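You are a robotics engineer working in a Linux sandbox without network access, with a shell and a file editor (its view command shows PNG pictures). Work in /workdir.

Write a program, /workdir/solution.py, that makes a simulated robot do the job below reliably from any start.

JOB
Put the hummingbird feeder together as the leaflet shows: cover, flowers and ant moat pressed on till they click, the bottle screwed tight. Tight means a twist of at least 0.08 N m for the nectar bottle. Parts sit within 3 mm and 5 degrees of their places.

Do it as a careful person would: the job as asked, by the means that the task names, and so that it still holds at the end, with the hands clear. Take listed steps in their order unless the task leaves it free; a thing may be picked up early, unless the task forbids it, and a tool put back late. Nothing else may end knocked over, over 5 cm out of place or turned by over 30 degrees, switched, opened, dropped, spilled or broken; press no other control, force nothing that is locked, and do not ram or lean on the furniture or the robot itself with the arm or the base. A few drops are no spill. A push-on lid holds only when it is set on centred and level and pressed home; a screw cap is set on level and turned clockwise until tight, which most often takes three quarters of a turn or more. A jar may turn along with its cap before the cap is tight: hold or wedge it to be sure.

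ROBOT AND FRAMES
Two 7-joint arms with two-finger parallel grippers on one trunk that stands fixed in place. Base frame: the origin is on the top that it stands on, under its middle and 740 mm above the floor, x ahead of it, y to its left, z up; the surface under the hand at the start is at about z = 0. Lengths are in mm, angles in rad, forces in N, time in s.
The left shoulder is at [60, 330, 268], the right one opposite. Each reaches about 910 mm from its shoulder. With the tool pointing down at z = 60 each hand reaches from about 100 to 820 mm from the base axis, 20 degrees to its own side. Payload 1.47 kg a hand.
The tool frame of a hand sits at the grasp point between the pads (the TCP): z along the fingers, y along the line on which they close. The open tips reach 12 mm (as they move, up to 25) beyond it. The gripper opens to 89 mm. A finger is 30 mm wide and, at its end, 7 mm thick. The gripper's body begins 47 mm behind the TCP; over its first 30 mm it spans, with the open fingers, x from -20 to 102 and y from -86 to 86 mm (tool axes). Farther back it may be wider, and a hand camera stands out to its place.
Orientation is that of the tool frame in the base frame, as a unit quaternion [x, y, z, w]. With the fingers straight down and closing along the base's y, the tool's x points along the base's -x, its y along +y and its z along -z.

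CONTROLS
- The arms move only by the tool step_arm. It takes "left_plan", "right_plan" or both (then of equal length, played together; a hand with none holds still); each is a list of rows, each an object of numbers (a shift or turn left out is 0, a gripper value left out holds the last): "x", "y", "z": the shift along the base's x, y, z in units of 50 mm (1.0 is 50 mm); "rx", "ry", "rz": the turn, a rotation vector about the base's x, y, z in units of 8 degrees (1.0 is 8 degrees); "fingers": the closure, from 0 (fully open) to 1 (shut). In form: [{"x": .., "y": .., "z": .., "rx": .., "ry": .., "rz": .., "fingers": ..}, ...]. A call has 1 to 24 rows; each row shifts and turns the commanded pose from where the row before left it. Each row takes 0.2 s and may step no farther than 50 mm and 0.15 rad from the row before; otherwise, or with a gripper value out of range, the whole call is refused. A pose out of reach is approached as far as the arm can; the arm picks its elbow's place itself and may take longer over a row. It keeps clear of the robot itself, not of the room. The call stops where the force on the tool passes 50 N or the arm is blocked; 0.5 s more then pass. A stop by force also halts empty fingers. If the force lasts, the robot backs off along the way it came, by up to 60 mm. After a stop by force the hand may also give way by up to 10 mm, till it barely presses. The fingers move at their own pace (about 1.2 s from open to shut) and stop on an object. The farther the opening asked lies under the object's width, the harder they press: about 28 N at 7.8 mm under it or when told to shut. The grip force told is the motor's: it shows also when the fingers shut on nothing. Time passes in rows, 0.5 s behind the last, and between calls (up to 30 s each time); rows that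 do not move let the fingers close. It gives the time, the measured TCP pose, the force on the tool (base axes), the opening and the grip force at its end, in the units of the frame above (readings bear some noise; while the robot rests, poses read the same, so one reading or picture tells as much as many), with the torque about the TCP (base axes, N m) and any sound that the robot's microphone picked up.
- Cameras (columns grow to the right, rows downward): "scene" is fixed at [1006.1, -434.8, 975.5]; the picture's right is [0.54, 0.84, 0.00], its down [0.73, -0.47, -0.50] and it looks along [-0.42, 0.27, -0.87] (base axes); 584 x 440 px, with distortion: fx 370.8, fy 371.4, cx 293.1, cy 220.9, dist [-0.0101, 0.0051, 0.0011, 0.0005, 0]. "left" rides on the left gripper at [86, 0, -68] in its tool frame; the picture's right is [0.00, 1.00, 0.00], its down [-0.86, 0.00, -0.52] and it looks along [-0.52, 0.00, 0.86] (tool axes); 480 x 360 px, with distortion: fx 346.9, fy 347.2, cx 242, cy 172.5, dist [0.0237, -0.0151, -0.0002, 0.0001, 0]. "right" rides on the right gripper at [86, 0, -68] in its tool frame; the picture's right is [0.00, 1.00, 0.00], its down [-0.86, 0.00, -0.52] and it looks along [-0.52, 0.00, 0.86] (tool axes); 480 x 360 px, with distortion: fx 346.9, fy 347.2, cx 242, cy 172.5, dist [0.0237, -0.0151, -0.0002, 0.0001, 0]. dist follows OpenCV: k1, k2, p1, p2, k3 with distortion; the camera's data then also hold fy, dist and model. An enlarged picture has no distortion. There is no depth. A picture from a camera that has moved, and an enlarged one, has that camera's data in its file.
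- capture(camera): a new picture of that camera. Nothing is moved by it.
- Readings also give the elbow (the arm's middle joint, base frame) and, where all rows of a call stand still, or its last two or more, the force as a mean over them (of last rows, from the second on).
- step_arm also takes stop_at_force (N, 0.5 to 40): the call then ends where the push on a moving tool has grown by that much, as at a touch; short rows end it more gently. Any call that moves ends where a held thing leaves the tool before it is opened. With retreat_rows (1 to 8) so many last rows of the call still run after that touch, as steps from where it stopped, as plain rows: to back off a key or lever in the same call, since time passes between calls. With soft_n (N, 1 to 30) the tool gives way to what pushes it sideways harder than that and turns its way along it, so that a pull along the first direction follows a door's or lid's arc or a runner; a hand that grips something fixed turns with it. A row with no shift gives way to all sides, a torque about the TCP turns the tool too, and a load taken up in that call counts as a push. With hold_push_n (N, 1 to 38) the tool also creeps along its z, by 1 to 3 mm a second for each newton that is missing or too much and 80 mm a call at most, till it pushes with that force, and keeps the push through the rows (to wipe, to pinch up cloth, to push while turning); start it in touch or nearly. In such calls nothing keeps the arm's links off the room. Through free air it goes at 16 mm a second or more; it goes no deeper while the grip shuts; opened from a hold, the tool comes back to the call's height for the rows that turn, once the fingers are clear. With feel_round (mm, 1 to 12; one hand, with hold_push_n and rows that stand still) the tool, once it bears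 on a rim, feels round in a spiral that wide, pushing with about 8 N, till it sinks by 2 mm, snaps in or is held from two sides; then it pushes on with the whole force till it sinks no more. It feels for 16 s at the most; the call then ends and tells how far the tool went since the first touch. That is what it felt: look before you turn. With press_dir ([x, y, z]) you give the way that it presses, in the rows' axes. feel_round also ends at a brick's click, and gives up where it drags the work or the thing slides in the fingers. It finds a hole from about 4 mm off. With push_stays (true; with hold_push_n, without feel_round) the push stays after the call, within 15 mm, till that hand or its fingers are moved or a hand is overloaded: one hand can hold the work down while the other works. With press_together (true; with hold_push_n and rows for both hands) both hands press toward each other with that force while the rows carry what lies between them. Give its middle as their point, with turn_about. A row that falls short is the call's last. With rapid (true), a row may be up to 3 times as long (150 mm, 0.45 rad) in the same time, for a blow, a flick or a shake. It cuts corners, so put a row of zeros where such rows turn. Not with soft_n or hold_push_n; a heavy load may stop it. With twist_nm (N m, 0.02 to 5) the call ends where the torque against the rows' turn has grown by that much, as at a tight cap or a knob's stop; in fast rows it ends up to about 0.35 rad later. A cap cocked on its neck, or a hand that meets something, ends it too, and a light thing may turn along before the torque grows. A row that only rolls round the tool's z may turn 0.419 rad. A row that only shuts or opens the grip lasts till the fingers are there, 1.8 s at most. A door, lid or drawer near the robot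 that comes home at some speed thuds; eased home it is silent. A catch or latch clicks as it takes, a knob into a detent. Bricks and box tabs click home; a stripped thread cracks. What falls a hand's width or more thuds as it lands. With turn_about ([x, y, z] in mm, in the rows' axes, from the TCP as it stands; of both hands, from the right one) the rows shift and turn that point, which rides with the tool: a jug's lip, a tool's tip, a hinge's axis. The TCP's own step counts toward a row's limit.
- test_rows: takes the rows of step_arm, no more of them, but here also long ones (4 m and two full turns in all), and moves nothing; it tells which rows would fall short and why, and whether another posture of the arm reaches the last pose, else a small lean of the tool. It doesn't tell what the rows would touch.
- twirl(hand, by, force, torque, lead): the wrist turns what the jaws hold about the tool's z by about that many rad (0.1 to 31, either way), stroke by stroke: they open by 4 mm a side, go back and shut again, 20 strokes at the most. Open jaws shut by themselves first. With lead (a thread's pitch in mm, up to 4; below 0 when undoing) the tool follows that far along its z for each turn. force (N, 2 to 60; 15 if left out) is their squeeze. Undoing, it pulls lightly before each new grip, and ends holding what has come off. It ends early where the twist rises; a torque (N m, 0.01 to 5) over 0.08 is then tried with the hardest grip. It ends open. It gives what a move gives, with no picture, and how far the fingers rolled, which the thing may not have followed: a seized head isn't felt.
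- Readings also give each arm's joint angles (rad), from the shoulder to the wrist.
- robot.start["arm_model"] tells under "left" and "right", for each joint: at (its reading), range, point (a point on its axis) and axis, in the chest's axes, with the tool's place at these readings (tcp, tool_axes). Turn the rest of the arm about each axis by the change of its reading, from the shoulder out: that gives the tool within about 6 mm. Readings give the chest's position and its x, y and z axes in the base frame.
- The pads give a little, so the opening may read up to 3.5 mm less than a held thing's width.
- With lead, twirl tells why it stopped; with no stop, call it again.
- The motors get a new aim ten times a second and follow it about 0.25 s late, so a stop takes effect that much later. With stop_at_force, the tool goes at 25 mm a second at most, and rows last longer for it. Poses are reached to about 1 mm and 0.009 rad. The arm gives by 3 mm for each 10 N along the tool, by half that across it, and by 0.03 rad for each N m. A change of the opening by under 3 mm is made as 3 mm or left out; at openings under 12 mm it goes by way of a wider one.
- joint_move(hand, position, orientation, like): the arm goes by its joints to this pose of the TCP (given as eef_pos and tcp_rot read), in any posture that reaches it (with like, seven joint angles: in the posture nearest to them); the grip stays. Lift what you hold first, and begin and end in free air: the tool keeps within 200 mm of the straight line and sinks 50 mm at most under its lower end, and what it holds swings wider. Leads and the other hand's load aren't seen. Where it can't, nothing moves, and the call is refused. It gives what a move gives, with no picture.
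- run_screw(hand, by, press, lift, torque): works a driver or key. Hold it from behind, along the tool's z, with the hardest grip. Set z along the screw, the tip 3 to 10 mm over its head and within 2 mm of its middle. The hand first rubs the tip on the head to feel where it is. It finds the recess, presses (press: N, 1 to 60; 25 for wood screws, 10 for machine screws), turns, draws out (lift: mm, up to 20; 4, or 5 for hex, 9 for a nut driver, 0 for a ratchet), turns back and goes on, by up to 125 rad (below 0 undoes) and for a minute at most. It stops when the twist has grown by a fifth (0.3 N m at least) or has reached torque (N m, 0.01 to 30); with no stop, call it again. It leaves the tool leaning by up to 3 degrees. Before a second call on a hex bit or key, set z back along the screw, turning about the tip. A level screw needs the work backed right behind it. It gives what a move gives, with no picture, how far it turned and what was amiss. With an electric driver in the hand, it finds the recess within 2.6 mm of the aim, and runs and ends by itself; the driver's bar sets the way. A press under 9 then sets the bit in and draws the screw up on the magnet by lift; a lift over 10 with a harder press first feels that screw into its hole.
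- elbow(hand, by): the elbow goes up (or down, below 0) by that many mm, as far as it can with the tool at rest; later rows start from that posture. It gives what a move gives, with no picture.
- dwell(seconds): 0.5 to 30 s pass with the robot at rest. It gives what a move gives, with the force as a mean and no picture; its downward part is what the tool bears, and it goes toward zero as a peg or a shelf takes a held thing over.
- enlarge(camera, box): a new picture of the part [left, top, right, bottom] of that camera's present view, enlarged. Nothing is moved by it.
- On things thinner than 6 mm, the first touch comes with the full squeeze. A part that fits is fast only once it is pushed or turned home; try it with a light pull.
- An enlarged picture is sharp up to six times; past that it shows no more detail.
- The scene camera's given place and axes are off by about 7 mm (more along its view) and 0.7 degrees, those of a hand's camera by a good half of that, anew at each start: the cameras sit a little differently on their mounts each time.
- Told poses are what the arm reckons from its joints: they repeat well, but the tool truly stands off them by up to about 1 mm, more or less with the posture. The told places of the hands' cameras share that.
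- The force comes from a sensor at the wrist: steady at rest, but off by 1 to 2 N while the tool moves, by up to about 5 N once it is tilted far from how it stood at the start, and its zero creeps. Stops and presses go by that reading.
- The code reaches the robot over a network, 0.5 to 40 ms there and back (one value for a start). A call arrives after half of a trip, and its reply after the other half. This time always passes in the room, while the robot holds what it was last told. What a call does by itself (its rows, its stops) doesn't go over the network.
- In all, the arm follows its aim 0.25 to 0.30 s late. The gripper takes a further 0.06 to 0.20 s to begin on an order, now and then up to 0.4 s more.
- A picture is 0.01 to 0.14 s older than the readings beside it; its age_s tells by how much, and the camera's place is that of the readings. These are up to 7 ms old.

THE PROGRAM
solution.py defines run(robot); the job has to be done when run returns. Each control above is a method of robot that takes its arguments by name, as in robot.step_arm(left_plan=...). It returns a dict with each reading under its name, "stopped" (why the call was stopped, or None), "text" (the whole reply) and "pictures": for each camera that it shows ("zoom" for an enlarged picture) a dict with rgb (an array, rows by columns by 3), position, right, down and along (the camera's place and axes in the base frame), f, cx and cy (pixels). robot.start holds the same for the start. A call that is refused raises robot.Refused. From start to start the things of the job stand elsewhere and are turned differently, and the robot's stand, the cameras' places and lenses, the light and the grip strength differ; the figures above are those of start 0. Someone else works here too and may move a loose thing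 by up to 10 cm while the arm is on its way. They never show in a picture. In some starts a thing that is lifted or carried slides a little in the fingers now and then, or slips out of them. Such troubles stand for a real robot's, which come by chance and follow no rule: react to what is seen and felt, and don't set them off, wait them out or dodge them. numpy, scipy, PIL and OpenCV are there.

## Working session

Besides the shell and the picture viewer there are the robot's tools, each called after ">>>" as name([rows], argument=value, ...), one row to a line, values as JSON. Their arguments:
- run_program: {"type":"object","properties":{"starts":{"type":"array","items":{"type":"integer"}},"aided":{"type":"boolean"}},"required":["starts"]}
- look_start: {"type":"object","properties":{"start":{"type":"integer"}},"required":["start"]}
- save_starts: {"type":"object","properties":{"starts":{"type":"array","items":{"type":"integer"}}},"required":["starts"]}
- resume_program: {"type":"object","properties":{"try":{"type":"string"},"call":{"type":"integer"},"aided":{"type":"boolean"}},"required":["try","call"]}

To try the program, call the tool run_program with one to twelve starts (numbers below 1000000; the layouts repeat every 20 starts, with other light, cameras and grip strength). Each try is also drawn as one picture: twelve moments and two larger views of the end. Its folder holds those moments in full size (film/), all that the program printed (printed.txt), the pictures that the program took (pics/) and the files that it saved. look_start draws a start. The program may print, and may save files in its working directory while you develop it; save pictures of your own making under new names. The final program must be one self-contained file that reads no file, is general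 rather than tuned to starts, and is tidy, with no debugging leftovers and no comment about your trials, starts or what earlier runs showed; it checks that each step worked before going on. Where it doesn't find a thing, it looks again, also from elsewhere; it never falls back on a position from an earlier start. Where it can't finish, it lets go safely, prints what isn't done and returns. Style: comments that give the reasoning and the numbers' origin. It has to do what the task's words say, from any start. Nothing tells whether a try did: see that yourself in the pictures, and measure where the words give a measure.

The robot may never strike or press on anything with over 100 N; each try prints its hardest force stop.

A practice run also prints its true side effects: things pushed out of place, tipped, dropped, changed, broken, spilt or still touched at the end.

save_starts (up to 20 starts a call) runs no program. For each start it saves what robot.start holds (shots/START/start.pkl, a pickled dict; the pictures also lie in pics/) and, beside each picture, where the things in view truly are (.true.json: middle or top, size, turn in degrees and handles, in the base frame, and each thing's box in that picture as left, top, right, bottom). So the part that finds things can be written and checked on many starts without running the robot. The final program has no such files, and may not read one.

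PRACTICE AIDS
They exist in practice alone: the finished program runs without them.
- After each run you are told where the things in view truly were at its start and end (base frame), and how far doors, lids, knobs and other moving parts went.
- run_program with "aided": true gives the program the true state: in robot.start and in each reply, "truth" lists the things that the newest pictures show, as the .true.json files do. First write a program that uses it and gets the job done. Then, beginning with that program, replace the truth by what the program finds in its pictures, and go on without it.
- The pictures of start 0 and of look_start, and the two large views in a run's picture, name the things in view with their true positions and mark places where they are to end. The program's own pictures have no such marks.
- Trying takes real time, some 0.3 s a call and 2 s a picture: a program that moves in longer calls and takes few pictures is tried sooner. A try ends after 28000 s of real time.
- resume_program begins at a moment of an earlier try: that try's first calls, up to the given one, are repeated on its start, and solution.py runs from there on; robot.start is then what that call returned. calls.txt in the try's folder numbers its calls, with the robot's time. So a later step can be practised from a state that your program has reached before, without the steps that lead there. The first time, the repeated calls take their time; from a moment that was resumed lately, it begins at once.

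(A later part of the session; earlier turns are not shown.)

```bash
cd /workdir && cat src/30_view.py src/32_shapes.py src/33_kinds.py
```

```text
# ---------------------------------------------------------------- pictures

# A hand camera's nominal place and axes (right, down, along) in its tool frame.
CAMERA_MOUNT = vec(86.6, 0, -67.5), turn(-0.5437 * Y) @ turn(np.pi / 2 * Z)
NO_CORRECTION = np.zeros(3), np.eye(3)


def told_pose(picture):
    axes = np.c_[picture['right'], picture['down'], picture['along']]
    return np.array(picture['position'], float), Rotation.from_matrix(axes).as_matrix()


def outline_of(pixels):
    """Indices of the convex hull's corners, clockwise on the screen."""
    return cv2.convexHull(pixels.astype('f4'), returnPoints=False)[:, 0]


def fill(mask, pixels):
    cv2.fillConvexPoly(mask, np.round(np.clip(pixels[outline_of(pixels)], -3e4, 3e4)).astype('i4'), 1)


class View:
    """One picture, freed of distortion, with the robot as it stood. The scene camera has no hand."""

    def __init__(self, picture, balls, hand=None, correction=NO_CORRECTION, mount=NO_CORRECTION, width=OPEN):
        self.hand, self.balls, self.width, self.colours = hand, balls, width, {}
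        self.far = np.inf  # the distance of what it was taken for; nothing behind that can hide it
        self.told = told_pose(picture)
        self.tool = compose(self.told, invert(mount))
        self.at, self.axes = compose(self.told, correction)
        self.focal = vec(picture['f'], picture.get('fy', picture['f']))
        self.middle = vec(picture['cx'], picture['cy'])
        self.rgb = np.asarray(picture['rgb'], 'u1')
        self.size = np.array(self.rgb.shape[1::-1])
        if np.any(picture.get('dist', 0)):
            maps = cv2.initUndistortRectifyMap(self.lens(), np.array(picture['dist'], float), None,
                                               self.lens(), tuple(self.size), cv2.CV_32FC1)
            self.rgb = cv2.remap(self.rgb, *maps, cv2.INTER_CUBIC, borderMode=cv2.BORDER_REPLICATE)

    def lens(self):
        return np.vstack([np.c_[np.diag(self.focal), self.middle], Z])

    def depth(self, points):
        return (points - self.at) @ self.axes[:, 2]

    def project(self, points):
        local = (points - self.at) @ self.axes
        return local[..., :2] / np.maximum(local[..., 2:], 5) * self.focal + self.middle

    def rays(self, pixels):
        flat = (np.asarray(pixels) - self.middle) / self.focal
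        return np.concatenate([flat, np.ones(flat.shape[:-1] + (1,))], -1) @ self.axes.T

    def ground(self, pixels, height):
        rays = self.rays(pixels)
        return self.at + rays * (height - self.at[2]) / np.minimum(rays[..., 2:], -0.02)

    def pixels_per_mm(self, point):
        return self.focal[0] / max(self.depth(point), 20)

    def sample(self, image, pixels):
        pixels = pixels.astype('f4')
        return cv2.remap(image, pixels[..., 0], pixels[..., 1], cv2.INTER_LINEAR, borderMode=cv2.BORDER_REPLICATE)

    def shows(self, points, margin=3):
        """Whether points lie in the picture and off the robot."""
        pixels = self.project(points)
        inside = ((pixels >= margin) & (pixels < self.size - 1 - margin)).all(-1)
        column, row = np.moveaxis(np.where(inside[..., None], np.round(pixels), 0).astype(int), -1, 0)
        return inside & (self.robot_mask[row, column] == 0)

    @cached_property
    def robot_mask(self):
        """Where the robot may be. The camera's own fingers are drawn exactly, the rest as balls."""
        mask = np.zeros(self.rgb.shape[:2], 'u1')
        for piece in fingers_shape(self.width).pieces if self.hand else ():
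            fill(mask, self.project(self.tool[0] + piece @ self.tool[1].T))
        grow = 2 * int(0.7 * self.pixels_per_mm(self.tool[0])) + 3
        mask = cv2.dilate(mask, np.ones((grow, grow), 'u1'))
        balls = [MAST_BALLS] + [self.balls[hand][:8 if hand == self.hand else None] for hand in HANDS]
        for *centre, radius in np.vstack(balls):
            if radius + 10 < self.depth(centre) < self.far + radius / 2:
                ring = circle(radius, 0, 12) @ swing(Z, centre - self.at).T
                fill(mask, self.project(centre + ring))
        return mask

    @cached_property
    def logs(self):
        """Log colours, in which a colour cast is a mere offset. The 12 tames the grain in the dark."""
        return np.log(cv2.GaussianBlur(self.rgb.astype('f4'), (0, 0), 0.8) + 12)

    @cached_property
    def unbleached(self):
        """Near zero where all three channels are almost full, so that pale tints are lost."""
        return np.clip((250 - np.exp(self.logs.min(-1))) / 50, 0.02, 1) ** 2

    def tints(self, logs):
        """Magenta against green, and green against blue, both zero on the grey that prevails."""
        mix = np.array([[1, 0], [-2, 1], [1, -1]], 'f4')
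        grey = (np.abs(self.logs @ mix) < (0.2, 0.35)).all(-1) & (self.logs[..., 1] > np.log(60))
        tints = logs @ mix
        return np.moveaxis(tints - (np.median(tints[grey], axis=0) if grey.sum() > 500 else 0), -1, 0)

    def yellowness(self):
        """Strong light bleaches yellow to the tint of wood. So the camera's squeeze of the
        highlights is undone, and brightness counts too, by weights that part the two best."""
        logs = self.logs - np.log(277 - np.exp(self.logs))
        magenta, yellow = self.tints(logs)
        return np.minimum(1.2 * yellow - 1.05 * magenta + 0.7 * logs[..., 1] - 1.3, 2 * yellow - 0.3)

    def colour(self, name):
        """How much each pixel looks like a colour, from 0 to 1. The divisors are what the palest,
        gleaming spots of a thing of that colour still reach."""
        if name not in self.colours:
            magenta, yellow = self.tints(self.logs)
            light = self.logs.max(-1)
            dark = np.percentile(light, 80) - light
            self.colours[name] = np.clip({
                'dark': lambda: dark / 3,
                'red': lambda: magenta / 0.6,
                'yellow': self.yellowness,
                'pink': lambda: magenta / 0.12 * (magenta < 0.7) * (yellow > -0.2) * (dark < 1),
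                'wood': lambda: (magenta + 2 * yellow - 0.1) / 0.3 * (magenta < 0.1),
                'grey': lambda: (np.abs(magenta) < 0.12) * (np.abs(yellow) < 0.2) * 1.0,
            }[name](), 0, 1).astype('f4')
        return self.colours[name]

    def hide(self, shape, pose, margin=1.5, before=None):
        """Takes what a thing covers out of the picture: all of it, or its pieces before a point."""
        for piece in shape.screens:
            points = pose[0] + piece @ pose[1].T
            middle = points.mean(0)
            if self.depth(middle) > 20 and (before is None or (
                    points[:, 2].max() > before[2] + 3 and (middle - before)[:2] @ (self.at - before)[:2] > 0)):
                fill(self.robot_mask, self.project(points + margin * unit(points - middle)))


# ---------------------------------------------------------------- the parts' shapes

def circle(radius, z, count=48):
    angles = around(count)
    return np.c_[radius * np.cos(angles), radius * np.sin(angles), np.full(count, float(z))]


def lathe(profile, count=48):
    """The corner points of a convex body of revolution, from (radius, height) pairs."""
    return np.vstack([circle(radius, z, count) for radius, z in profile])


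def slab(half_width, y_range, end, corner):
    """A finger's plate: 45 mm long up to its end, where the corners are rounded."""
    rim = [(half_width - corner * (1 - np.cos(a)), end - corner * (1 - np.sin(a)))
           for a in np.linspace(0, np.pi / 2, 4)] + [(half_width, end - 45)]
    return np.array([(side * x, y, z) for x, z in rim for side in (-1, 1) for y in y_range])


def plank(start, end):
    """A length of the drying board, which is 70 mm wide and 12 mm thick."""
    return np.array(list(product(np.linspace(start, end, 12), (-35, 35), (0, 12))))


def hoop(inner, outer, low, high):
    """A ring as 24 convex lengths."""
    corners = np.stack([circle(radius, z, 24) for radius in (inner, outer) for z in (low, high)], 1)
    return list(np.concatenate([corners, np.roll(corners, 1, 0)], 1))


class Shape:
    """A thing as convex pieces, in a frame at its foot with z up as it sits in the feeder.

    Holes are dark discs that face up, each with the pieces that can hide it. Stripes are thin red
    circles. Wires take room, but hardly show. Of an open thing, screens are what is opaque, and the
    window is the two rims of the opening that one sees through."""

    def __init__(self, colour, pieces, holes=(), stripes=(), wires=(), screens=(), window=()):
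        self.colour, self.pieces, self.holes, self.stripes = colour, pieces, holes, stripes
        self.window = window
        self.solids = pieces + list(wires)
        self.screens = screens or self.solids
        self.points = np.vstack(self.solids)
        self.centre = Z * (self.points[:, 2].min() + self.points[:, 2].max()) / 2
        self.size = 2 * np.linalg.norm(self.points - self.centre, axis=1).max()

    def middle(self, pose):
        return pose[0] + pose[1] @ self.centre

    def lowest(self, pose):
        return float(pose[0][2] + (self.points @ pose[1][2]).min())

    def standing(self, rotation, at, floor=0.0):
        """The pose with this rotation whose middle is over a place and that touches the floor."""
        pose = at - rotation @ self.centre, rotation
        return shifted(pose, (floor - self.lowest(pose)) * Z)

    def columns(self, pose):
        """Upright columns (x, y, radius, top) that hold the shape: a row of them for each piece."""
        columns = []
        for piece in self.solids:
            points = pose[0] + piece @ pose[1].T
            middle, (long, wide), angle = cv2.minAreaRect(points[:, :2].astype('f4'))
            along = heading(np.radians(angle + 90 * (wide > long)))[:2]
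            half, radius = abs(long - wide) / 2, min(long, wide) / 2
            columns += [(*(middle + along * step), radius, points[:, 2].max())
                        for step in np.linspace(-half, half, 1 + round(4 * half / max(radius, 4)))]
        return np.array(columns)

    @cached_property
    def balls(self):
        """Small balls spread over the outline, to stand for the thing while it is carried."""
        radius, chosen = 1 + self.size / 30, [self.points[0]]
        apart = np.linalg.norm(self.points - chosen[0], axis=1)
        while apart.max() > 4.5 * radius:
            chosen.append(self.points[apart.argmax()])
            apart = np.minimum(apart, np.linalg.norm(self.points - chosen[-1], axis=1))
        chosen = np.array(chosen)
        return np.c_[chosen - radius * unit(chosen - self.centre), np.full(len(chosen), radius)]


def fingers_shape(width):
    """Both fingers in the tool frame: rubber pad, steel plate and the block behind it."""
    tip, half = tip_reach(width), width / 2
    return Shape('dark', [piece * vec(1, side, 1) for side in (-1, 1) for piece in (
        slab(14.6, (half, half + 1.9), tip - 0.7, 2.6), slab(15.8, (half + 1.9, half + 7), tip + 0.3, 3.3),
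        slab(7.1, (half + 7, half + 14.4), tip - 9.2, 2))])


# All sizes were measured by fitting these shapes to close-ups from many sides.
PORTS = [42.9 * heading(a) for a in around(4)]
PETALS = [8.4 * heading(a) for a in around(5)]
BASIN = Shape('red', [lathe([(49, 0), (64.3, 14), (64.3, 18.4)]), lathe([(58.85, 18), (58.85, 38.4)])])
RING = Shape('dark', [lathe([(87.6, 9.2), (90, 11.5), (90, 15.9), (87.6, 18.2)], 72),
                      lathe([(64.5, 0), (64.5, 11)])],
             screens=hoop(83, 90, 9.5, 18) + hoop(60, 64.5, 0, 11))
# The hand's camera sees too little of a held ring's outline to tell its tilt from that alone.
HELD_RING = Shape('dark', RING.pieces, window=(circle(60.9, 0, 72), circle(60.9, 11, 72)))
COVER = Shape('red', [lathe([(63.05, 0), (63.05, 13)]), lathe([(19, 13), (19, 30)], 24)]
              + [port + lathe([(9.5, 13), (9.5, 24)], 16) for port in PORTS],
              holes=[(circle(13.95, 28.55), ())] + [(port + circle(4.8, 22.9, 24), (1,)) for port in PORTS])
FLOWER = Shape('yellow', [lathe([(3.9, 0), (4.65, 1), (4.65, 9)], 16),
                          lathe([(7.25, 11), (7.25, 21.3), (5, 24.7)], 20)]
               + [petal + lathe([(7.05, 9.1), (7.05, 11.1)], 24) for petal in PETALS],
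               holes=[(circle(1.78, 24.7, 16), ())])
BOTTLE = Shape('pink', [lathe([(13.75, 0), (13.75, 20)], 24),
                        lathe([(13.75, 20), (27, 40), (27, 101), (20, 106.5)]),
                        lathe([(20, 106.5), (20, 118.8), (19, 120)], 32)],
               stripes=[circle(27.1, z) for z in (55.2, 70.2, 85.2)],
               wires=[lathe([(27, 90), (27, 101)])])  # so that columns fill its corners
MOAT = Shape('red', [lathe([(23.9, 0), (23.9, 15.8)]), lathe([(26.95, 15.8), (26.95, 35.9)])],
             wires=[lathe([(10, 36), (10, 50), (4, 56)], 12)])
SOCKETS = np.array([x * X for x in (-46, 16, 78, 140)])
BOARD = Shape('wood', [plank(-172.5, 172.5), lathe([(9, 12), (9, 55)], 16) - 129 * X]
              + [socket + lathe([(11, 12), (11, 24)], 16) for socket in SOCKETS],
              holes=[(socket + circle(4.8, 23, 16), ()) for socket in SOCKETS],
              wires=[plank(-172.5, -156), plank(156, 172.5)])  # so that columns fill its corners


# ---------------------------------------------------------------- what is known of each kind of part

@dataclass(eq=False)
class Grip:
    """A way to hold a part: tool poses in the part's frame that differ by a turn about its axis."""
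    poses: list
    width: float  # what the jaws read on the part
    opening: float  # to come and go with
    cost: float
    seats: bool = True  # whether the part can be put into the feeder so

    def on(self, pose):
        """The tool's poses on a part. Being round, a lying one counts as rolled to x upward."""
        at, rotation = pose
        if lying(pose):
            rotation = leaning(tilt_of(pose), [azimuth(-rotation[:, 2])])[0]
        return [compose((at, rotation), each) for each in self.poses]


def side_grips(width, opening, low, tilts, radius=0.0, deeper=0.0, short=None, best=0.0, cost=0.0,
               seats=True, yaws=24):
    """Jaws that close square to the part's axis, at a radius from it. The fingers' lowest corner is
    at height low and short of the axis. A tilt above zero leans them with the camera underneath."""
    grips = []
    for tilt in tilts:
        along = np.sin(tilt) * X - np.cos(tilt) * Z
        # The more the fingers lean, the nearer to the axis their lowest corner has to come.
        before = max(15 * (1 - abs(tilt) / 0.7), -4) if short is None else short
        tips = vec(np.sign(tilt) * (15 * abs(np.cos(tilt)) - before), radius, low + 15 * abs(np.sin(tilt)))
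        pose = tips + (deeper - tip_reach(width)) * along, np.c_[np.cross(Y, along), Y, along]
        poses = [compose((np.zeros(3), turn(yaw * Z)), pose) for yaw in around(yaws)]
        grips.append(Grip(poses, width, opening, cost + 1.5 * abs(tilt - best), seats))
    return grips


def edge_grips():
    """Only the fingers' edge on a flower's bud, 3 to 5 mm of it: for one that stands by an arm."""
    return [grip for tilt, low, short in ((0.25, 10.8, 22), (0.35, 11.6, 17), (0.5, 11.9, 12))
            for grip in side_grips(13.8, 21, low, both_ways(tilt), short=short, cost=4, seats=False, yaws=48)]


def port_grips():
    """Jaws on one of the cover's ports, which reach it 40 mm farther off than those on its boss."""
    grip, = side_grips(19, 30, 14.5, [-1.1], cost=4, seats=False)
    return [replace(grip, poses=[shifted(pose, port) for port in PORTS for pose in grip.poses])]


def petal_grips():
    """Jaws across a flower's two side petals. They pass outside all of it, so the fingers may come
    from any side of that line: straight down on it as it lies, or aslant to turn it over."""
    grips = []
    for angle, cost in ((1.53, 0.0), (0.72, 1.0), (2.16, 1.0)):
        along = vec(-np.sin(angle), 0, -np.cos(angle))
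        at = vec(2.6, 0, 10.1) + (4.5 - tip_reach(29.3)) * along
        grips += [Grip([(at, np.c_[np.cross(side, along), side, along])], 29.3, 41, cost, False) for side in (Y, -Y)]
    return grips


def rough_grips(tilt):
    """Jaws round all of a flower that lies at a tilt, at any heading: to get it out of a corner.
    For the tightest corners the fingers lean far over, or take it with their edge."""
    table = invert(FLOWER.standing(leaning(tilt, [0])[0], np.zeros(3)))
    grips = (side_grips(28, 41, 2.5, [0] + both_ways(0.45, 0.85, 1.2), cost=4, seats=False)
             + side_grips(28, 37, 2.5, both_ways(0.25), short=21, cost=6, seats=False))
    return [replace(grip, poses=[compose(table, pose) for pose in grip.poses]) for grip in grips]


def leaning(tilt, yaws):
    """Rotations that tip a part over by tilt, its x axis upward, toward each of the yaws."""
    return [turn(yaw * Z) @ turn(-tilt * Y) for yaw in yaws]


def both_ways(*tilts):
    return [side * tilt for tilt in tilts for side in (1, -1)]


@dataclass(eq=False)
class Kind:
    name: str
    shape: Shape
    pattern: list  # how it looks from above, as bands for TopView.places
    rests: list  # for each way in which it can lie, its rotations at several yaws
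    grips: list = ()
    lay: tuple = (0.0,)  # the tilts at which it is handier than as it lay, the best first
    back: float = 55.0  # how far the fingers draw back to be clear of it
    seat: float = 0.0  # the height of its foot in the finished feeder
    entry: float = 0.0  # how far above its seat it first meets the feeder
    loose: float = 0.0  # how far above its seat it stops till it is pressed or screwed
    tamp: tuple = ()  # the opening and the height at which the finger tips can bear on its top
    snags: list = ()  # columns on it that the fingers must miss
    half: float = 0.0  # half the length of its pattern's middle line
    tries: int = 3  # how many of the best-covering yaws are worth a fit
    enough: float = 0.55  # the share of its contour that shows that it is there


UPRIGHT = [[np.eye(3)]]
# A flower stands on either end, or lies on its petals and its stem (41 degrees) or bud (124).
FLOWER_RESTS = [[rotation @ turn(roll * Z) for rotation in leaning(tilt, around(yaws)) for roll in around(15)[:3]]
                for tilt, yaws in ((0, 1), (0.72, 16), (2.16, 16), (np.pi, 1))]
DISC = [('red', 0, 55, 1), ('red', 70, 82, -1)]
KINDS = {kind.name: kind for kind in (
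    # Seen from above, only the dark hole in its middle tells the cover from the basin.
    Kind('basin', BASIN, DISC + [('dark', 0, 11, -0.3)], UPRIGHT,
         side_grips(5.5, 22, 23, [0] + both_ways(0.35, 0.6), radius=57.5)),
    Kind('ring', RING, [('dark', 80, 91, 1), ('dark', 100, 112, -1), ('dark', 20, 50, -1)], UPRIGHT,
         side_grips(8, 19, 7, [0] + both_ways(0.35, 0.6), radius=86.5), seat=18.4, entry=20,
         snags=[(*r * heading(a)[:2], 3, 16) for a in around(6) for r in (68, 74, 80)]),
    Kind('cover', COVER, DISC, [leaning(0, around(24)[:6])],
         side_grips(38.8, 50, 15, (0, 0.4, -0.4, -0.7, -1.0)) + port_grips(),
         seat=30, entry=8.5, loose=2.3, tamp=(20, 30), tries=6,
         snags=[(0, 0, 19, 30)] + [(*port[:2], 9.5, 24) for port in PORTS]),
    Kind('flower', FLOWER, [('yellow', 0, 11, 1), ('yellow', 20, 30, -0.7)], FLOWER_RESTS,
         side_grips(13.8, 25, 13.2, [0] + both_ways(0.25, 0.5, 0.75), best=0.25)
         + side_grips(13.8, 21, 16, [0] + both_ways(0.5), best=0.25, cost=1)
         + side_grips(13.8, 21, 13.2, both_ways(1.1), cost=3, seats=False)
         + edge_grips() + petal_grips() + rough_grips(0.72) + rough_grips(2.16),
         lay=(0, 0.9), seat=45, entry=9, loose=1.5, tamp=(0, 24.7), enough=0.65),
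    # The bottle goes in only with the camera on the neck's side, where it sees neck and boss.
    Kind('bottle', BOTTLE, [('pink', 0, 22, 1), ('pink', 36, 46, -1)],
         [leaning(np.pi / 2 + lean, around(20)) for lean in (0, 0.2, -0.2)],
         side_grips(53.6, 72, 52, (0.8, 1.05), deeper=3)
         + side_grips(53.6, 72, 52, both_ways(np.pi / 2, 1.2, 1.95, 2.3), deeper=3, seats=False)
         + side_grips(27.5, 38, -12, both_ways(np.pi / 2, 1.95, 2.3), deeper=3, cost=4, seats=False)
         + side_grips(53.6, 64, 78, both_ways(np.pi / 2, 1.2, 0.8, 0.5), deeper=3, cost=4, seats=False),
         lay=(), back=85, seat=44.5, entry=15.5, loose=8.5, half=25, tries=4, enough=0.6),
    # From far under a held moat the camera would not see the feeder.
    Kind('moat', MOAT, [('red', 0, 24, 1), ('red', 36, 48, -1)], UPRIGHT + [leaning(np.pi / 2, around(12))],
         side_grips(54.5, 70, 17, (0, -0.4, 0.4, -0.8, -1.1), best=-0.1)
         + side_grips(54.5, 70, 17, (0.8, 1.1), seats=False),
         seat=152, entry=12.5, loose=1.5, tamp=(0, 56)),
    Kind('board', BOARD, [('wood', 0, 32, 1), ('wood', 42, 56, -1)], UPRIGHT, half=137),
)}
```

```bash
cd /workdir && cat src/34_fit.py src/36_find.py
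```

```text
# ---------------------------------------------------------------- fitting shapes to pictures

def edge_normals(corners):
    along = unit(np.roll(corners, -1, 0) - corners)
    return along[:, ::-1] * (1, -1)


def outside_by(corners, pixels):
    """How many pixels each point lies outside a convex outline; below zero inside."""
    normals = edge_normals(corners)
    return (pixels @ normals.T - (corners * normals).sum(1)).max(1)


def contour(shape, pose, view, spacing):
    """Points on the lines that the shape shows from this camera, about spacing pixels apart.

    Returns their places in the shape's frame, the lines' normals in the picture (pointing off the
    shape's colour), and each one's kind: 0 outline, 1 hole, 2 stripe."""
    camera = (view.at - pose[0]) @ pose[1]

    def traced(points, step):
        places = pose[0] + points @ pose[1].T
        depths = view.depth(places)[:, None]
        ahead = depths[:, 0] >= min(30, depths.max())
        # Divided by its depth, a point moves evenly along a line in the picture.
        ends = np.c_[np.c_[points, np.ones(len(points))] / np.maximum(depths, 5), view.project(places)][ahead]
        hull = outline_of(ends[:, 4:])
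        corners, ends = ends[hull, 4:], ends[np.r_[hull, hull[0]]]
        run = np.r_[0, np.cumsum(np.linalg.norm(np.diff(ends[:, 4:], axis=0), axis=1) + 1e-6)]
        stops = np.interp(np.arange(step / 2, run[-1] + step / 2, step), run, np.arange(len(run)))
        side = np.minimum(stops.astype(int), len(hull) - 1)
        samples = ends[side] + (ends[side + 1] - ends[side]) * (stops - side)[:, None]
        return corners, samples[:, :3] / samples[:, 3:4], samples[:, 4:], edge_normals(corners)[side]

    found = []

    def keep(trace, wanted, sign, kind):
        found.append(np.c_[trace[1], sign * trace[3], np.full(len(trace[1]), kind)][wanted])

    def clear_of(trace, others):
        clear = [outside_by(other[0], trace[2]) > 0.5 for other in others if len(other[0]) > 2]
        return np.all(clear + [np.ones(len(trace[2]), bool)], 0)

    pieces = [traced(piece, spacing) for piece in shape.pieces]
    for trace in pieces:
        keep(trace, clear_of(trace, [other for other in pieces if other is not trace]), 1, 0)
    for points, hiders in shape.holes:
        if unit(camera - points[0])[2] > 0.2:
            trace = traced(points, spacing / 3)
            keep(trace, clear_of(trace, [pieces[i] for i in hiders]), -1, 1)
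    rims = [traced(rim, spacing) for rim in shape.window]
    for trace, other_rim in zip(rims, rims[::-1]):
        keep(trace, ~clear_of(trace, [other_rim]), -1, 0)
    for points in shape.stripes:
        trace = traced(points, spacing)
        keep(trace, (unit(trace[1] * (1, 1, 0)) * unit(camera - trace[1])).sum(1) > 0.25, 1, 2)
    found = np.vstack(found)
    return found[:, :3], found[:, 3:5], found[:, 5]


def matches(shape, pose, view, reach, colour):
    """Looks up to reach mm to both sides of the shape's contour for the picture's own lines.

    Returns the contour points that the picture can show, for each the normal of the plane through
    the camera and the line that was found, and how clear that line is, from 0 to 1."""
    scale = view.pixels_per_mm(pose[0] + pose[1] @ shape.centre)
    local, normals, kinds = contour(shape, pose, view, np.clip(shape.size * scale / 45, 2, 8))
    points = pose[0] + local @ pose[1].T
    shown = view.shows(points)
    if shown.sum() < 8:
        return np.zeros((0, 3)), np.zeros((0, 3)), np.zeros(0)
    local, normals, kinds, pixels = local[shown], normals[shown], kinds[shown], view.project(points[shown])
    half = int(max(reach * scale, 2)) + 1
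    steps = np.arange(-half - 4, half + 5)
    across = pixels[:, None] + steps[:, None] * normals[:, None]
    logs, tint = view.sample(view.logs, across), view.sample(colour, across)
    middle = np.arange(4, len(steps) - 4)
    # An edge is a change of colour; it counts fully where the part's own colour ends there.
    linear = np.exp(logs / 2)
    change = np.linalg.norm(linear[:, middle + 1] - linear[:, middle - 1], axis=-1)
    fall = logs[:, middle - 3] - logs[:, middle + 3]
    if shape.colour == 'dark':
        ending = np.clip(-2 * fall.min(-1), 0, 1)  # a ratio, which also holds in deep shade
    else:
        ending = np.maximum(tint[:, middle - 3] - tint[:, middle + 3], (kinds[:, None] == 1) * fall.max(-1)).clip(0, 1)
    clear = np.tanh(change / 0.8) * (0.15 + 0.85 * np.tanh(ending / 0.4))
    # A stripe is a narrow dip in the green.
    dip = np.clip(np.minimum(logs[:, middle - 4, 1], logs[:, middle + 4, 1]) - logs[:, middle, 1], 0, None)
    change = np.where(kinds[:, None] == 2, dip, change)
    clear = np.where(kinds[:, None] == 2, np.tanh(dip / 0.2), clear)
    padded = np.pad(change, ((0, 0), (1, 1)), constant_values=np.inf)
    peaks = (change >= padded[:, :-2]) & (change >= padded[:, 2:])
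    best = np.argmax(peaks * clear * np.exp(-0.5 * (steps[middle] / half) ** 2), 1).clip(1, len(middle) - 2)
    each = np.arange(len(best))
    before, top, after = (change[each, best + i] for i in (-1, 0, 1))
    offset = steps[middle][best] + np.clip((after - before) / (2 * (2 * top - before - after) + 1e-6), -1, 1)
    hits = pixels + offset[:, None] * normals
    planes = unit(np.cross(view.rays(hits), view.rays(hits + normals[:, ::-1] * (1, -1))))
    return local, planes, (peaks * clear)[each, best]


def fit(shape, pose, views, slack, reaches=(8, 5, 3, 2, 1.2), frame=np.eye(3)):
    """Moves a shape from a first guess till its contour lies on the lines in the views.

    slack: how far the guess may be off, as three shifts and three turns in the axes of frame.
    Returns the pose and the share of the contour that the worst of the views bears out."""
    colours = [view.colour(shape.colour) for view in views]
    (start, first_rotation), rotation = pose, pose[1]
    centre = first = start + rotation @ shape.centre
    hold = np.kron(np.eye(2), frame.T) / np.array(slack, float)[:, None]
    for reach in reaches:
        found = [matches(shape, (centre - rotation @ shape.centre, rotation), view, reach, colour)
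                 for view, colour in zip(views, colours)]
        local, planes, clear = (np.concatenate(column) for column in zip(*found))
        which = np.repeat(np.arange(len(views)), [len(each[0]) for each in found])
        cameras = np.array([view.at for view in views])[which]
        pixel = np.array([1 / view.pixels_per_mm(centre) for view in views])[which]
        for narrowing in (0.6, 0.3, 0.2, 0.2):
            arms = (local - shape.centre) @ rotation.T
            misses = (planes * (centre + arms - cameras)).sum(1)
            spread = np.maximum(reach * narrowing, 0.7 * pixel)
            # Neighbouring points share their errors, so together they weigh as about 30 would.
            weights = clear / (1 + (misses / spread) ** 2) ** 2 / spread ** 2 * 30 * len(views) / max(len(local), 30)
            slopes = np.c_[planes, np.cross(arms, planes)]
            moved = hold @ np.r_[centre - first, turn_between(first_rotation, rotation)]
            step = np.linalg.solve(slopes.T * weights @ slopes + hold.T @ hold,
                                   -slopes.T @ (weights * misses) - hold.T @ moved)
            centre, rotation = centre + step[:3], turn(step[3:]) @ rotation
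    borne = np.minimum(clear / 0.5, 1) * (np.abs(misses) < 0.35 + shape.size / 300 + pixel)
    share = min(borne[which == i].sum() / max((which == i).sum(), 25) for i in range(len(views)))
    return (centre - rotation @ shape.centre, rotation), float(share)


# ---------------------------------------------------------------- finding things on the table

REACHED = (-330, -930), (1030, 930)  # the corners of all that the arms can get at
CELL = 20.0


def stereo_points(first, second):
    """Points in the room from two views side by side, wherever both show the same marking."""
    right = unit(second.at - first.at)
    along = unit(first.axes[:, 2] - first.axes[:, 2] @ right * right)
    span, focal = 96, first.focal[0]  # 96 px of disparity reach as near as 220 mm
    columns, rows = np.meshgrid(np.arange(-span, first.size[0]), np.arange(first.size[1]))
    rays = (along + (columns[..., None] - first.middle[0]) / focal * right
            + (rows[..., None] - first.middle[1]) / focal * np.cross(along, right))
    greys = [view.sample(view.logs.mean(-1), view.project(view.at + 500 * rays)) for view in (first, second)]
    matcher = cv2.StereoSGBM_create(0, span, 7, 200, 1200, 1, 0, 15, 80, 1)
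    shift = matcher.compute(*(np.clip((grey - 2.4) * 80, 0, 255).astype('u1') for grey in greys)) / 16
    slopes = [cv2.Sobel(grey, cv2.CV_32F, 1, 0) / 8 for grey in
              (greys[0], first.sample(greys[1], np.dstack([columns + span - shift, rows])))]
    both, one, two = (cv2.blur(a * b, (7, 7)) for a, b in (slopes, slopes[:1] * 2, slopes[1:] * 2))
    good = (shift > 5) & (np.abs(slopes[0]) > 0.03) & (both > 0.9 * np.sqrt(np.abs(one * two)))
    points = first.at + rays[good] * focal * length(second.at - first.at) / shift[good, None]
    return points[first.shows(points, 6) & second.shows(points, 6)]


def leaflet_corners(points):
    """The corners of the sloping plane that holds most of the tall points, from the table up."""
    points = points[:: max(1, len(points) // 4000)]
    random, best = np.random.default_rng(0), np.zeros(len(points), bool)
    for _ in range(300 if len(points) > 300 else 0):
        first = points[random.integers(len(points))]
        near = np.linalg.norm(points - first, axis=1) < 300
        normal = unit(np.cross(*(random.choice(points[near], 2) - first)))
        on_it = near & (np.abs((points - first) @ normal) < 7)
        if 0.25 < abs(normal[2]) < 0.93 and on_it.sum() > best.sum() and points[on_it, 2].std() > 15:
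            best = on_it
    if not best.any():
        return None
    for _ in range(2):
        middle = points[best].mean(0)
        normal = np.linalg.svd(points[best] - middle, full_matrices=False)[2][2]
        best = (np.abs((points - middle) @ normal) < 8) & (np.linalg.norm(points - middle, axis=1) < 300)
    across = unit(np.cross(Z, normal))
    up = np.cross(normal, across)
    # The print ends about 12 mm short of the card's edges.
    left, right = np.percentile((points[best] - middle) @ across, (0.5, 99.5)) + (-15, 15)
    top = np.percentile((points[best] - middle) @ up, 99.5) + 20
    return np.array([middle + a * across + b * up for a, b in
                     ((left, -middle[2] / up[2]), (right, -middle[2] / up[2]), (right, top), (left, top))])


def leaflet_columns(corners):
    """Columns under the card and under its stand, which reaches 25 mm past the upper edge."""
    across, up = corners[1] - corners[0], corners[3] - corners[0]
    wide, deep, radius = length(across), length(up[:2]), 14
    return np.array([(*(corners[0] + across * a / wide + up * b / deep)[:2], radius, up[2] * min(b + 6, deep) / deep)
                     for a in np.linspace(radius - 3, wide - radius + 3, int(wide / 18))
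                     for b in np.arange(radius - 3, deep + 25 - radius / 2, 16)])


def cell_columns(points):
    """Columns over the cells that hold many points and have such neighbours: no chance matches."""
    cells, which, counts = np.unique(np.round(points[:, :2] / CELL), axis=0, return_inverse=True, return_counts=True)
    columns = np.array([(*cells[i] * CELL, CELL * 0.7, np.sort(points[which.ravel() == i, 2])[-6] + 10)
                        for i in np.flatnonzero(counts >= 15)]).reshape(-1, 4)
    alike = (np.abs(columns[:, None] - columns) < (1.5 * CELL, 1.5 * CELL, 1, 90)).all(-1)
    return columns[alike.sum(1) >= 3]


def tall_things(pairs):
    """The leaflet's corners, if it was seen, and columns for it and for all else that is tall."""
    points = np.vstack([stereo_points(*pair) for pair in pairs])
    points = points[(points[:, 2] > TALL) & ((points[:, :2] > REACHED[0]) & (points[:, :2] < REACHED[1])).all(1)]
    robot = np.vstack([MAST_BALLS] + [pairs[0][0].balls[hand][:5] for hand in HANDS])
    points = points[ball_gaps(points[:, None], 0, robot) > 45]
    corners = leaflet_corners(points)
    if corners is None:
        return None, cell_columns(points)
    card = leaflet_columns(corners)
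    rest = cell_columns(points)
    beside = np.linalg.norm(rest[:, None, :2] - card[:, :2], axis=-1).min(1, initial=99) > 2 * CELL
    return corners, np.vstack([card, rest[beside]])


def dark_lines(dark):
    """Of a map of darkness with pixels of about 4 mm, what is narrow: not the floor or a shadow."""
    return np.minimum(cv2.morphologyEx(dark, cv2.MORPH_TOPHAT, np.ones((11, 11), 'u1')) / 0.1, 1)


class TopView:
    """Views straightened onto a plane at about the parts' height and blended into one map."""

    STEP = 4.0

    def __init__(self, views, leaflet, low, high, height=18.0):
        x, y = np.meshgrid(*(np.arange(a, b, self.STEP) for a, b in zip(low, high)))
        self.points = np.dstack([x, y, np.full(x.shape, height)])
        self.views, self.weights, self.maps = views, [], {}
        for view in views:
            printed = np.zeros(view.rgb.shape[:2], 'u1')
            if leaflet is not None:
                # The leaflet's pictures show the same parts. Only what is before the camera is drawn.
                steps = np.linspace(0, 1, 30)[:, None]
                rim = np.vstack([a + steps * (b - a) for a, b in zip(leaflet, np.roll(leaflet, 1, 0))])
                if (view.depth(rim) > 30).sum() > 3:
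                    fill(printed, view.project(rim[view.depth(rim) > 30]))
            seen = view.shows(self.points) & (view.sample(printed, view.project(self.points)) == 0)
            self.weights.append((seen * (500 / np.linalg.norm(self.points - view.at, axis=-1)) ** 4).astype('f4'))
        self.seen = (sum(self.weights) > 0.05 * min(np.max(self.weights), 1)).astype('f4')

    def blend(self, colour):
        if colour not in self.maps:
            total, weights = 0, 1e-9
            for view, weight in zip(self.views, self.weights):
                pixels = view.project(self.points)
                if colour in ('pink', 'wood'):
                    weight = weight * view.sample(view.unbleached, pixels)
                total, weights = total + weight * view.sample(view.colour(colour), pixels), weights + weight
            image = (total / weights * self.seen).astype('f4')
            self.maps[colour] = dark_lines(image) if colour == 'dark' else image
        return self.maps[colour]

    def vouch_for(self, place, radius):
        """Lets the surroundings of a place count as table, whatever their colour."""
        near = np.linalg.norm((self.points - place)[..., :2], axis=-1) < radius
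        self.maps['grey'] = np.maximum(self.blend('grey'), near * self.seen)

    def band(self, image, inner, outer, least_seen, half=0.0, angle=0.0):
        """Round each place, the mean of an image between two distances from a line 2 half long.
        Where less than the least share of that band was seen, the unseen counts as zero."""
        steps = np.arange(-int((half + outer) / self.STEP), int((half + outer) / self.STEP) + 1) * self.STEP
        u, v = turn(-angle * Z)[:2, :2] @ np.reshape(np.meshgrid(steps, steps), (2, -1))
        distance = np.hypot(np.maximum(np.abs(u) - half, 0), v).reshape(len(steps), -1)
        kernel = ((distance >= inner) & (distance <= outer)).astype('f4')
        total, seen = (cv2.filter2D(each, -1, kernel / kernel.sum(), borderType=cv2.BORDER_CONSTANT)
                       for each in (image, self.seen))
        return total / np.maximum(seen, least_seen)

    def places(self, bands, half=0.0):
        """The spots (score, place, angle) that best match a pattern of bands (colour, inner and
        outer radius, weight), best first. Only those with grey round them are on this table."""
        angles = around(2 + 2 * int(half / 4))[:1 + int(half / 4)]
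        scores = np.array([sum(weight * self.band(self.blend(colour), inner, outer, 0.6 if weight > 0 else 0.2, half, angle)
                               for colour, inner, outer, weight in bands) for angle in angles])
        size = bands[0][2]
        best = scores.max(0) * np.clip(self.band(self.blend('grey'), size + 15, size + 60, 0.33) / 0.45, 0, 1)
        spots = []
        while best.max() > 0.12 and len(spots) < 8:
            at = np.unravel_index(best.argmax(), best.shape)
            spots.append((float(best[at]), self.points[at], angles[scores[(slice(None), *at)].argmax()]))
            best[np.linalg.norm(self.points - self.points[at], axis=-1) < 2 * size + half] = 0
        return spots


def silhouette_guesses(shape, rests, view, near, within):
    """Slides the shape's silhouette in each resting pose over the picture, up to within mm from a
    place. Returns the poses where they cover most of the colour and least else, best first."""
    shrink = min(1.0, 48 / (shape.size * view.pixels_per_mm(near)))
    colour, hidden = (cv2.resize(image, None, fx=shrink, fy=shrink, interpolation=cv2.INTER_AREA)
                      for image in (view.colour(shape.colour), view.robot_mask))
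    gain = np.where(hidden, -0.1, (dark_lines(colour) if shape.colour == 'dark' else colour) - 0.5).astype('f4')
    pixel, slide, half = view.project(near), int(within * view.pixels_per_mm(near) * shrink) + 1, 34
    corner = np.round(pixel * shrink) - half - slide
    window = cv2.warpAffine(gain, np.c_[np.eye(2), -corner], (2 * (half + slide) + 1,) * 2, borderValue=-0.2)
    guesses = []
    for rest in rests:
        height = shape.middle(rest)[2]
        at = view.ground(pixel, height) - rest[1] @ shape.centre
        stamp = np.zeros((2 * half + 1,) * 2, 'u1')
        for piece in shape.screens:
            fill(stamp, (view.project(at + piece @ rest[1].T) - pixel) * shrink + half)
        scores = cv2.matchTemplate(window, stamp.astype('f4'), cv2.TM_CCORR)
        _, score, _, best = cv2.minMaxLoc(scores)
        centre = view.ground((corner + best + half + 0.5) / shrink - 0.5, height)
        guesses.append((score, (centre - rest[1] @ shape.centre, rest[1])))
    return [pose for _, pose in sorted(guesses, key=lambda guess: -guess[0])]


def tilt_of(pose):
    return angle_between(pose[1][:, 2], Z)


def lying(pose):
    """Whether a part is on its side, where it can have rolled to any angle."""
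    return abs(pose[1][2, 2]) < 0.95


def measure(shape, guess, view, floors):
    """Fits a thing that lies about. floors(place) gives the heights that it can lie on there.

    One picture tells distance and a slight tilt poorly. So the thing is taken to rest on a floor
    as guessed, unless it fits clearly better leaning, or even lying on something unknown."""
    loose, share = fit(shape, guess, [view], (8, 8, 3, 0.12, 0.12, 0.3))
    found = [(loose, share - 0.2)]
    starts = [(guess, guess[1], 0.003, 0.0), (loose, loose[1], 0.03, 0.1)]
    if length(shape.middle(loose) - shape.middle(guess)) > 4:
        starts.append((loose, guess[1], 0.003, 0.0))
    for near, rotation, lean, doubt in starts:
        middle = shape.middle(near)
        for floor in floors(middle):
            height = shape.middle(shape.standing(rotation, middle, floor))[2]
            start = shape.standing(rotation, view.ground(view.project(middle), height), floor)
            pose, share = fit(shape, start, [view], (8, 8, 0.4, 0.3 if lying(start) else lean, lean, 0.3),
                              frame=turn(azimuth(rotation[:, 2]) * Z))
            found.append((pose, share - doubt))
    return best_of((pose, share - 0.3 * (shape.lowest(pose) < -3)) for pose, share in found)


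def measure_held(shape, guess, view):
    """Fits a held thing, in the tool frame. It counts as slid only if that fits well and clearly
    better: among the fingers' edges and shadows a poor fit is found almost anywhere."""
    def fitted(start, slack, reaches):
        pose, share = fit(shape, compose(view.tool, start), [view], slack, reaches, view.tool[1])
        return compose(invert(view.tool), pose), share

    firm = fitted(guess, (1.5, 0.5, 1.5, 0.005, 0.02, 0.02), (3, 2, 1.2))
    if firm[1] > 0.93:
        return firm
    pads = (tip_reach(view.width) - 10) * Z
    # It can turn about the line on which the jaws close. Held by a thin wall, it can also droop.
    turns = [turn(by * axis) for by in both_ways(0.15, 0.35) for axis in [Y] + [X] * (view.width < 12)]
    slides = [(5 * way, np.eye(3)) for way in (0 * X, X, -X, Z, -Z)]
    slides += [(pads - rotation @ pads, rotation) for rotation in turns]
    slack = 4, 1, 4, 0.03, 0.15, 0.05
    slid = max((fitted(compose(slide, guess), slack, (8, 5, 3, 2, 1.2)) for slide in slides),
               key=lambda found: found[1] - min(length(shape.middle(found[0]) - shape.middle(guess)), 10) / 100)
    return slid if slid[1] > max(firm[1] + 0.07, 0.83) else firm


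def outline_points(shape, pose, view):
    return pose[0] + contour(shape, pose, view, 4)[0] @ pose[1].T


def shown_share(shape, pose, view):
    return view.shows(outline_points(shape, pose, view)).mean()


def recognise(kind, view, near, floors):
    """The pose and share of the best fit to a part that lies within 35 mm of a place. A fit that
    is mostly hidden counts for less, as a few stray edges would bear it out. So does one that is
    farther off, which may be a neighbour."""
    guesses = []
    for rests in kind.rests:
        poses = [kind.shape.standing(rest, near, floors(near)[0]) for rest in rests]
        guesses += silhouette_guesses(kind.shape, poses, view, near, 35)[:kind.tries]

    def judged(guess):
        pose, share = measure(kind.shape, guess, view, floors)
        off = length((kind.shape.middle(pose) - near)[:2])
        return pose, share * min(1, shown_share(kind.shape, pose, view) / 0.6) - max(off - 10, 0) / 500

    best = best_of(map(judged, guesses))
    if kind.shape.stripes:  # they look the same end for end
        flipped = 2 * np.vstack(kind.shape.stripes).mean(0), turn(np.pi * X)
        best = best_of([best, judged(compose(best[0], flipped))])
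    return best


def spokes_turned(pose, view):
    """The ring's pose with its x axis along one of its six spokes, which the outline doesn't show."""
    points = pose[0] + circle(74, 11, 180) @ pose[1].T
    light = view.sample(view.logs.max(-1), view.project(points)[None])[0]
    thin = np.clip(np.minimum(np.roll(light, 3), np.roll(light, -3)) - light, 0, 0.3) * view.shows(points)
    return pose[0], pose[1] @ turn(np.angle(thin @ np.exp(6j * around(180))) / 6 * Z)


def ports_turned(pose, before, view, free_ports):
    """The cover's rotation, which its round outline doesn't show, but the holes of its free ports
    do. With no hole in sight it is as before. The fitted pose is the finer, if it agrees."""
    places = pose[0] + circle(42.9, 23.5, 360) @ before.T
    rim, hole = (view.sample(view.logs.max(-1), view.project(places[:, None] + circle(radius, 0, 12)))
                 for radius in (7.2, 2.5))
    # A hole is about half as bright as its rim at the most; a shadow on the cover is lighter.
    dark = np.clip(np.sort(rim, 1)[:, 1] - hole.mean(1) - 0.6, 0, 0.4)
    degrees, scores = np.arange(-180, 180), np.zeros(360)
    for port in free_ports:
        scores += dark[(degrees + round(np.degrees(azimuth(port)))) % 360]
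    # Of turns that fit alike, the smallest keeps the ports' order.
    scores = np.convolve(scores, np.hanning(13), 'same') * (1 - np.abs(degrees) / 240)
    if scores.max() < 0.5:
        return before
    seen = turn(np.radians(degrees[scores.argmax()]) * Z) @ before
    finer = (azimuth(pose[1][:, 0] @ seen) + np.pi / 4) % (np.pi / 2) - np.pi / 4
    return turn(finer * Z) @ seen if abs(finer) < 0.06 else seen
```

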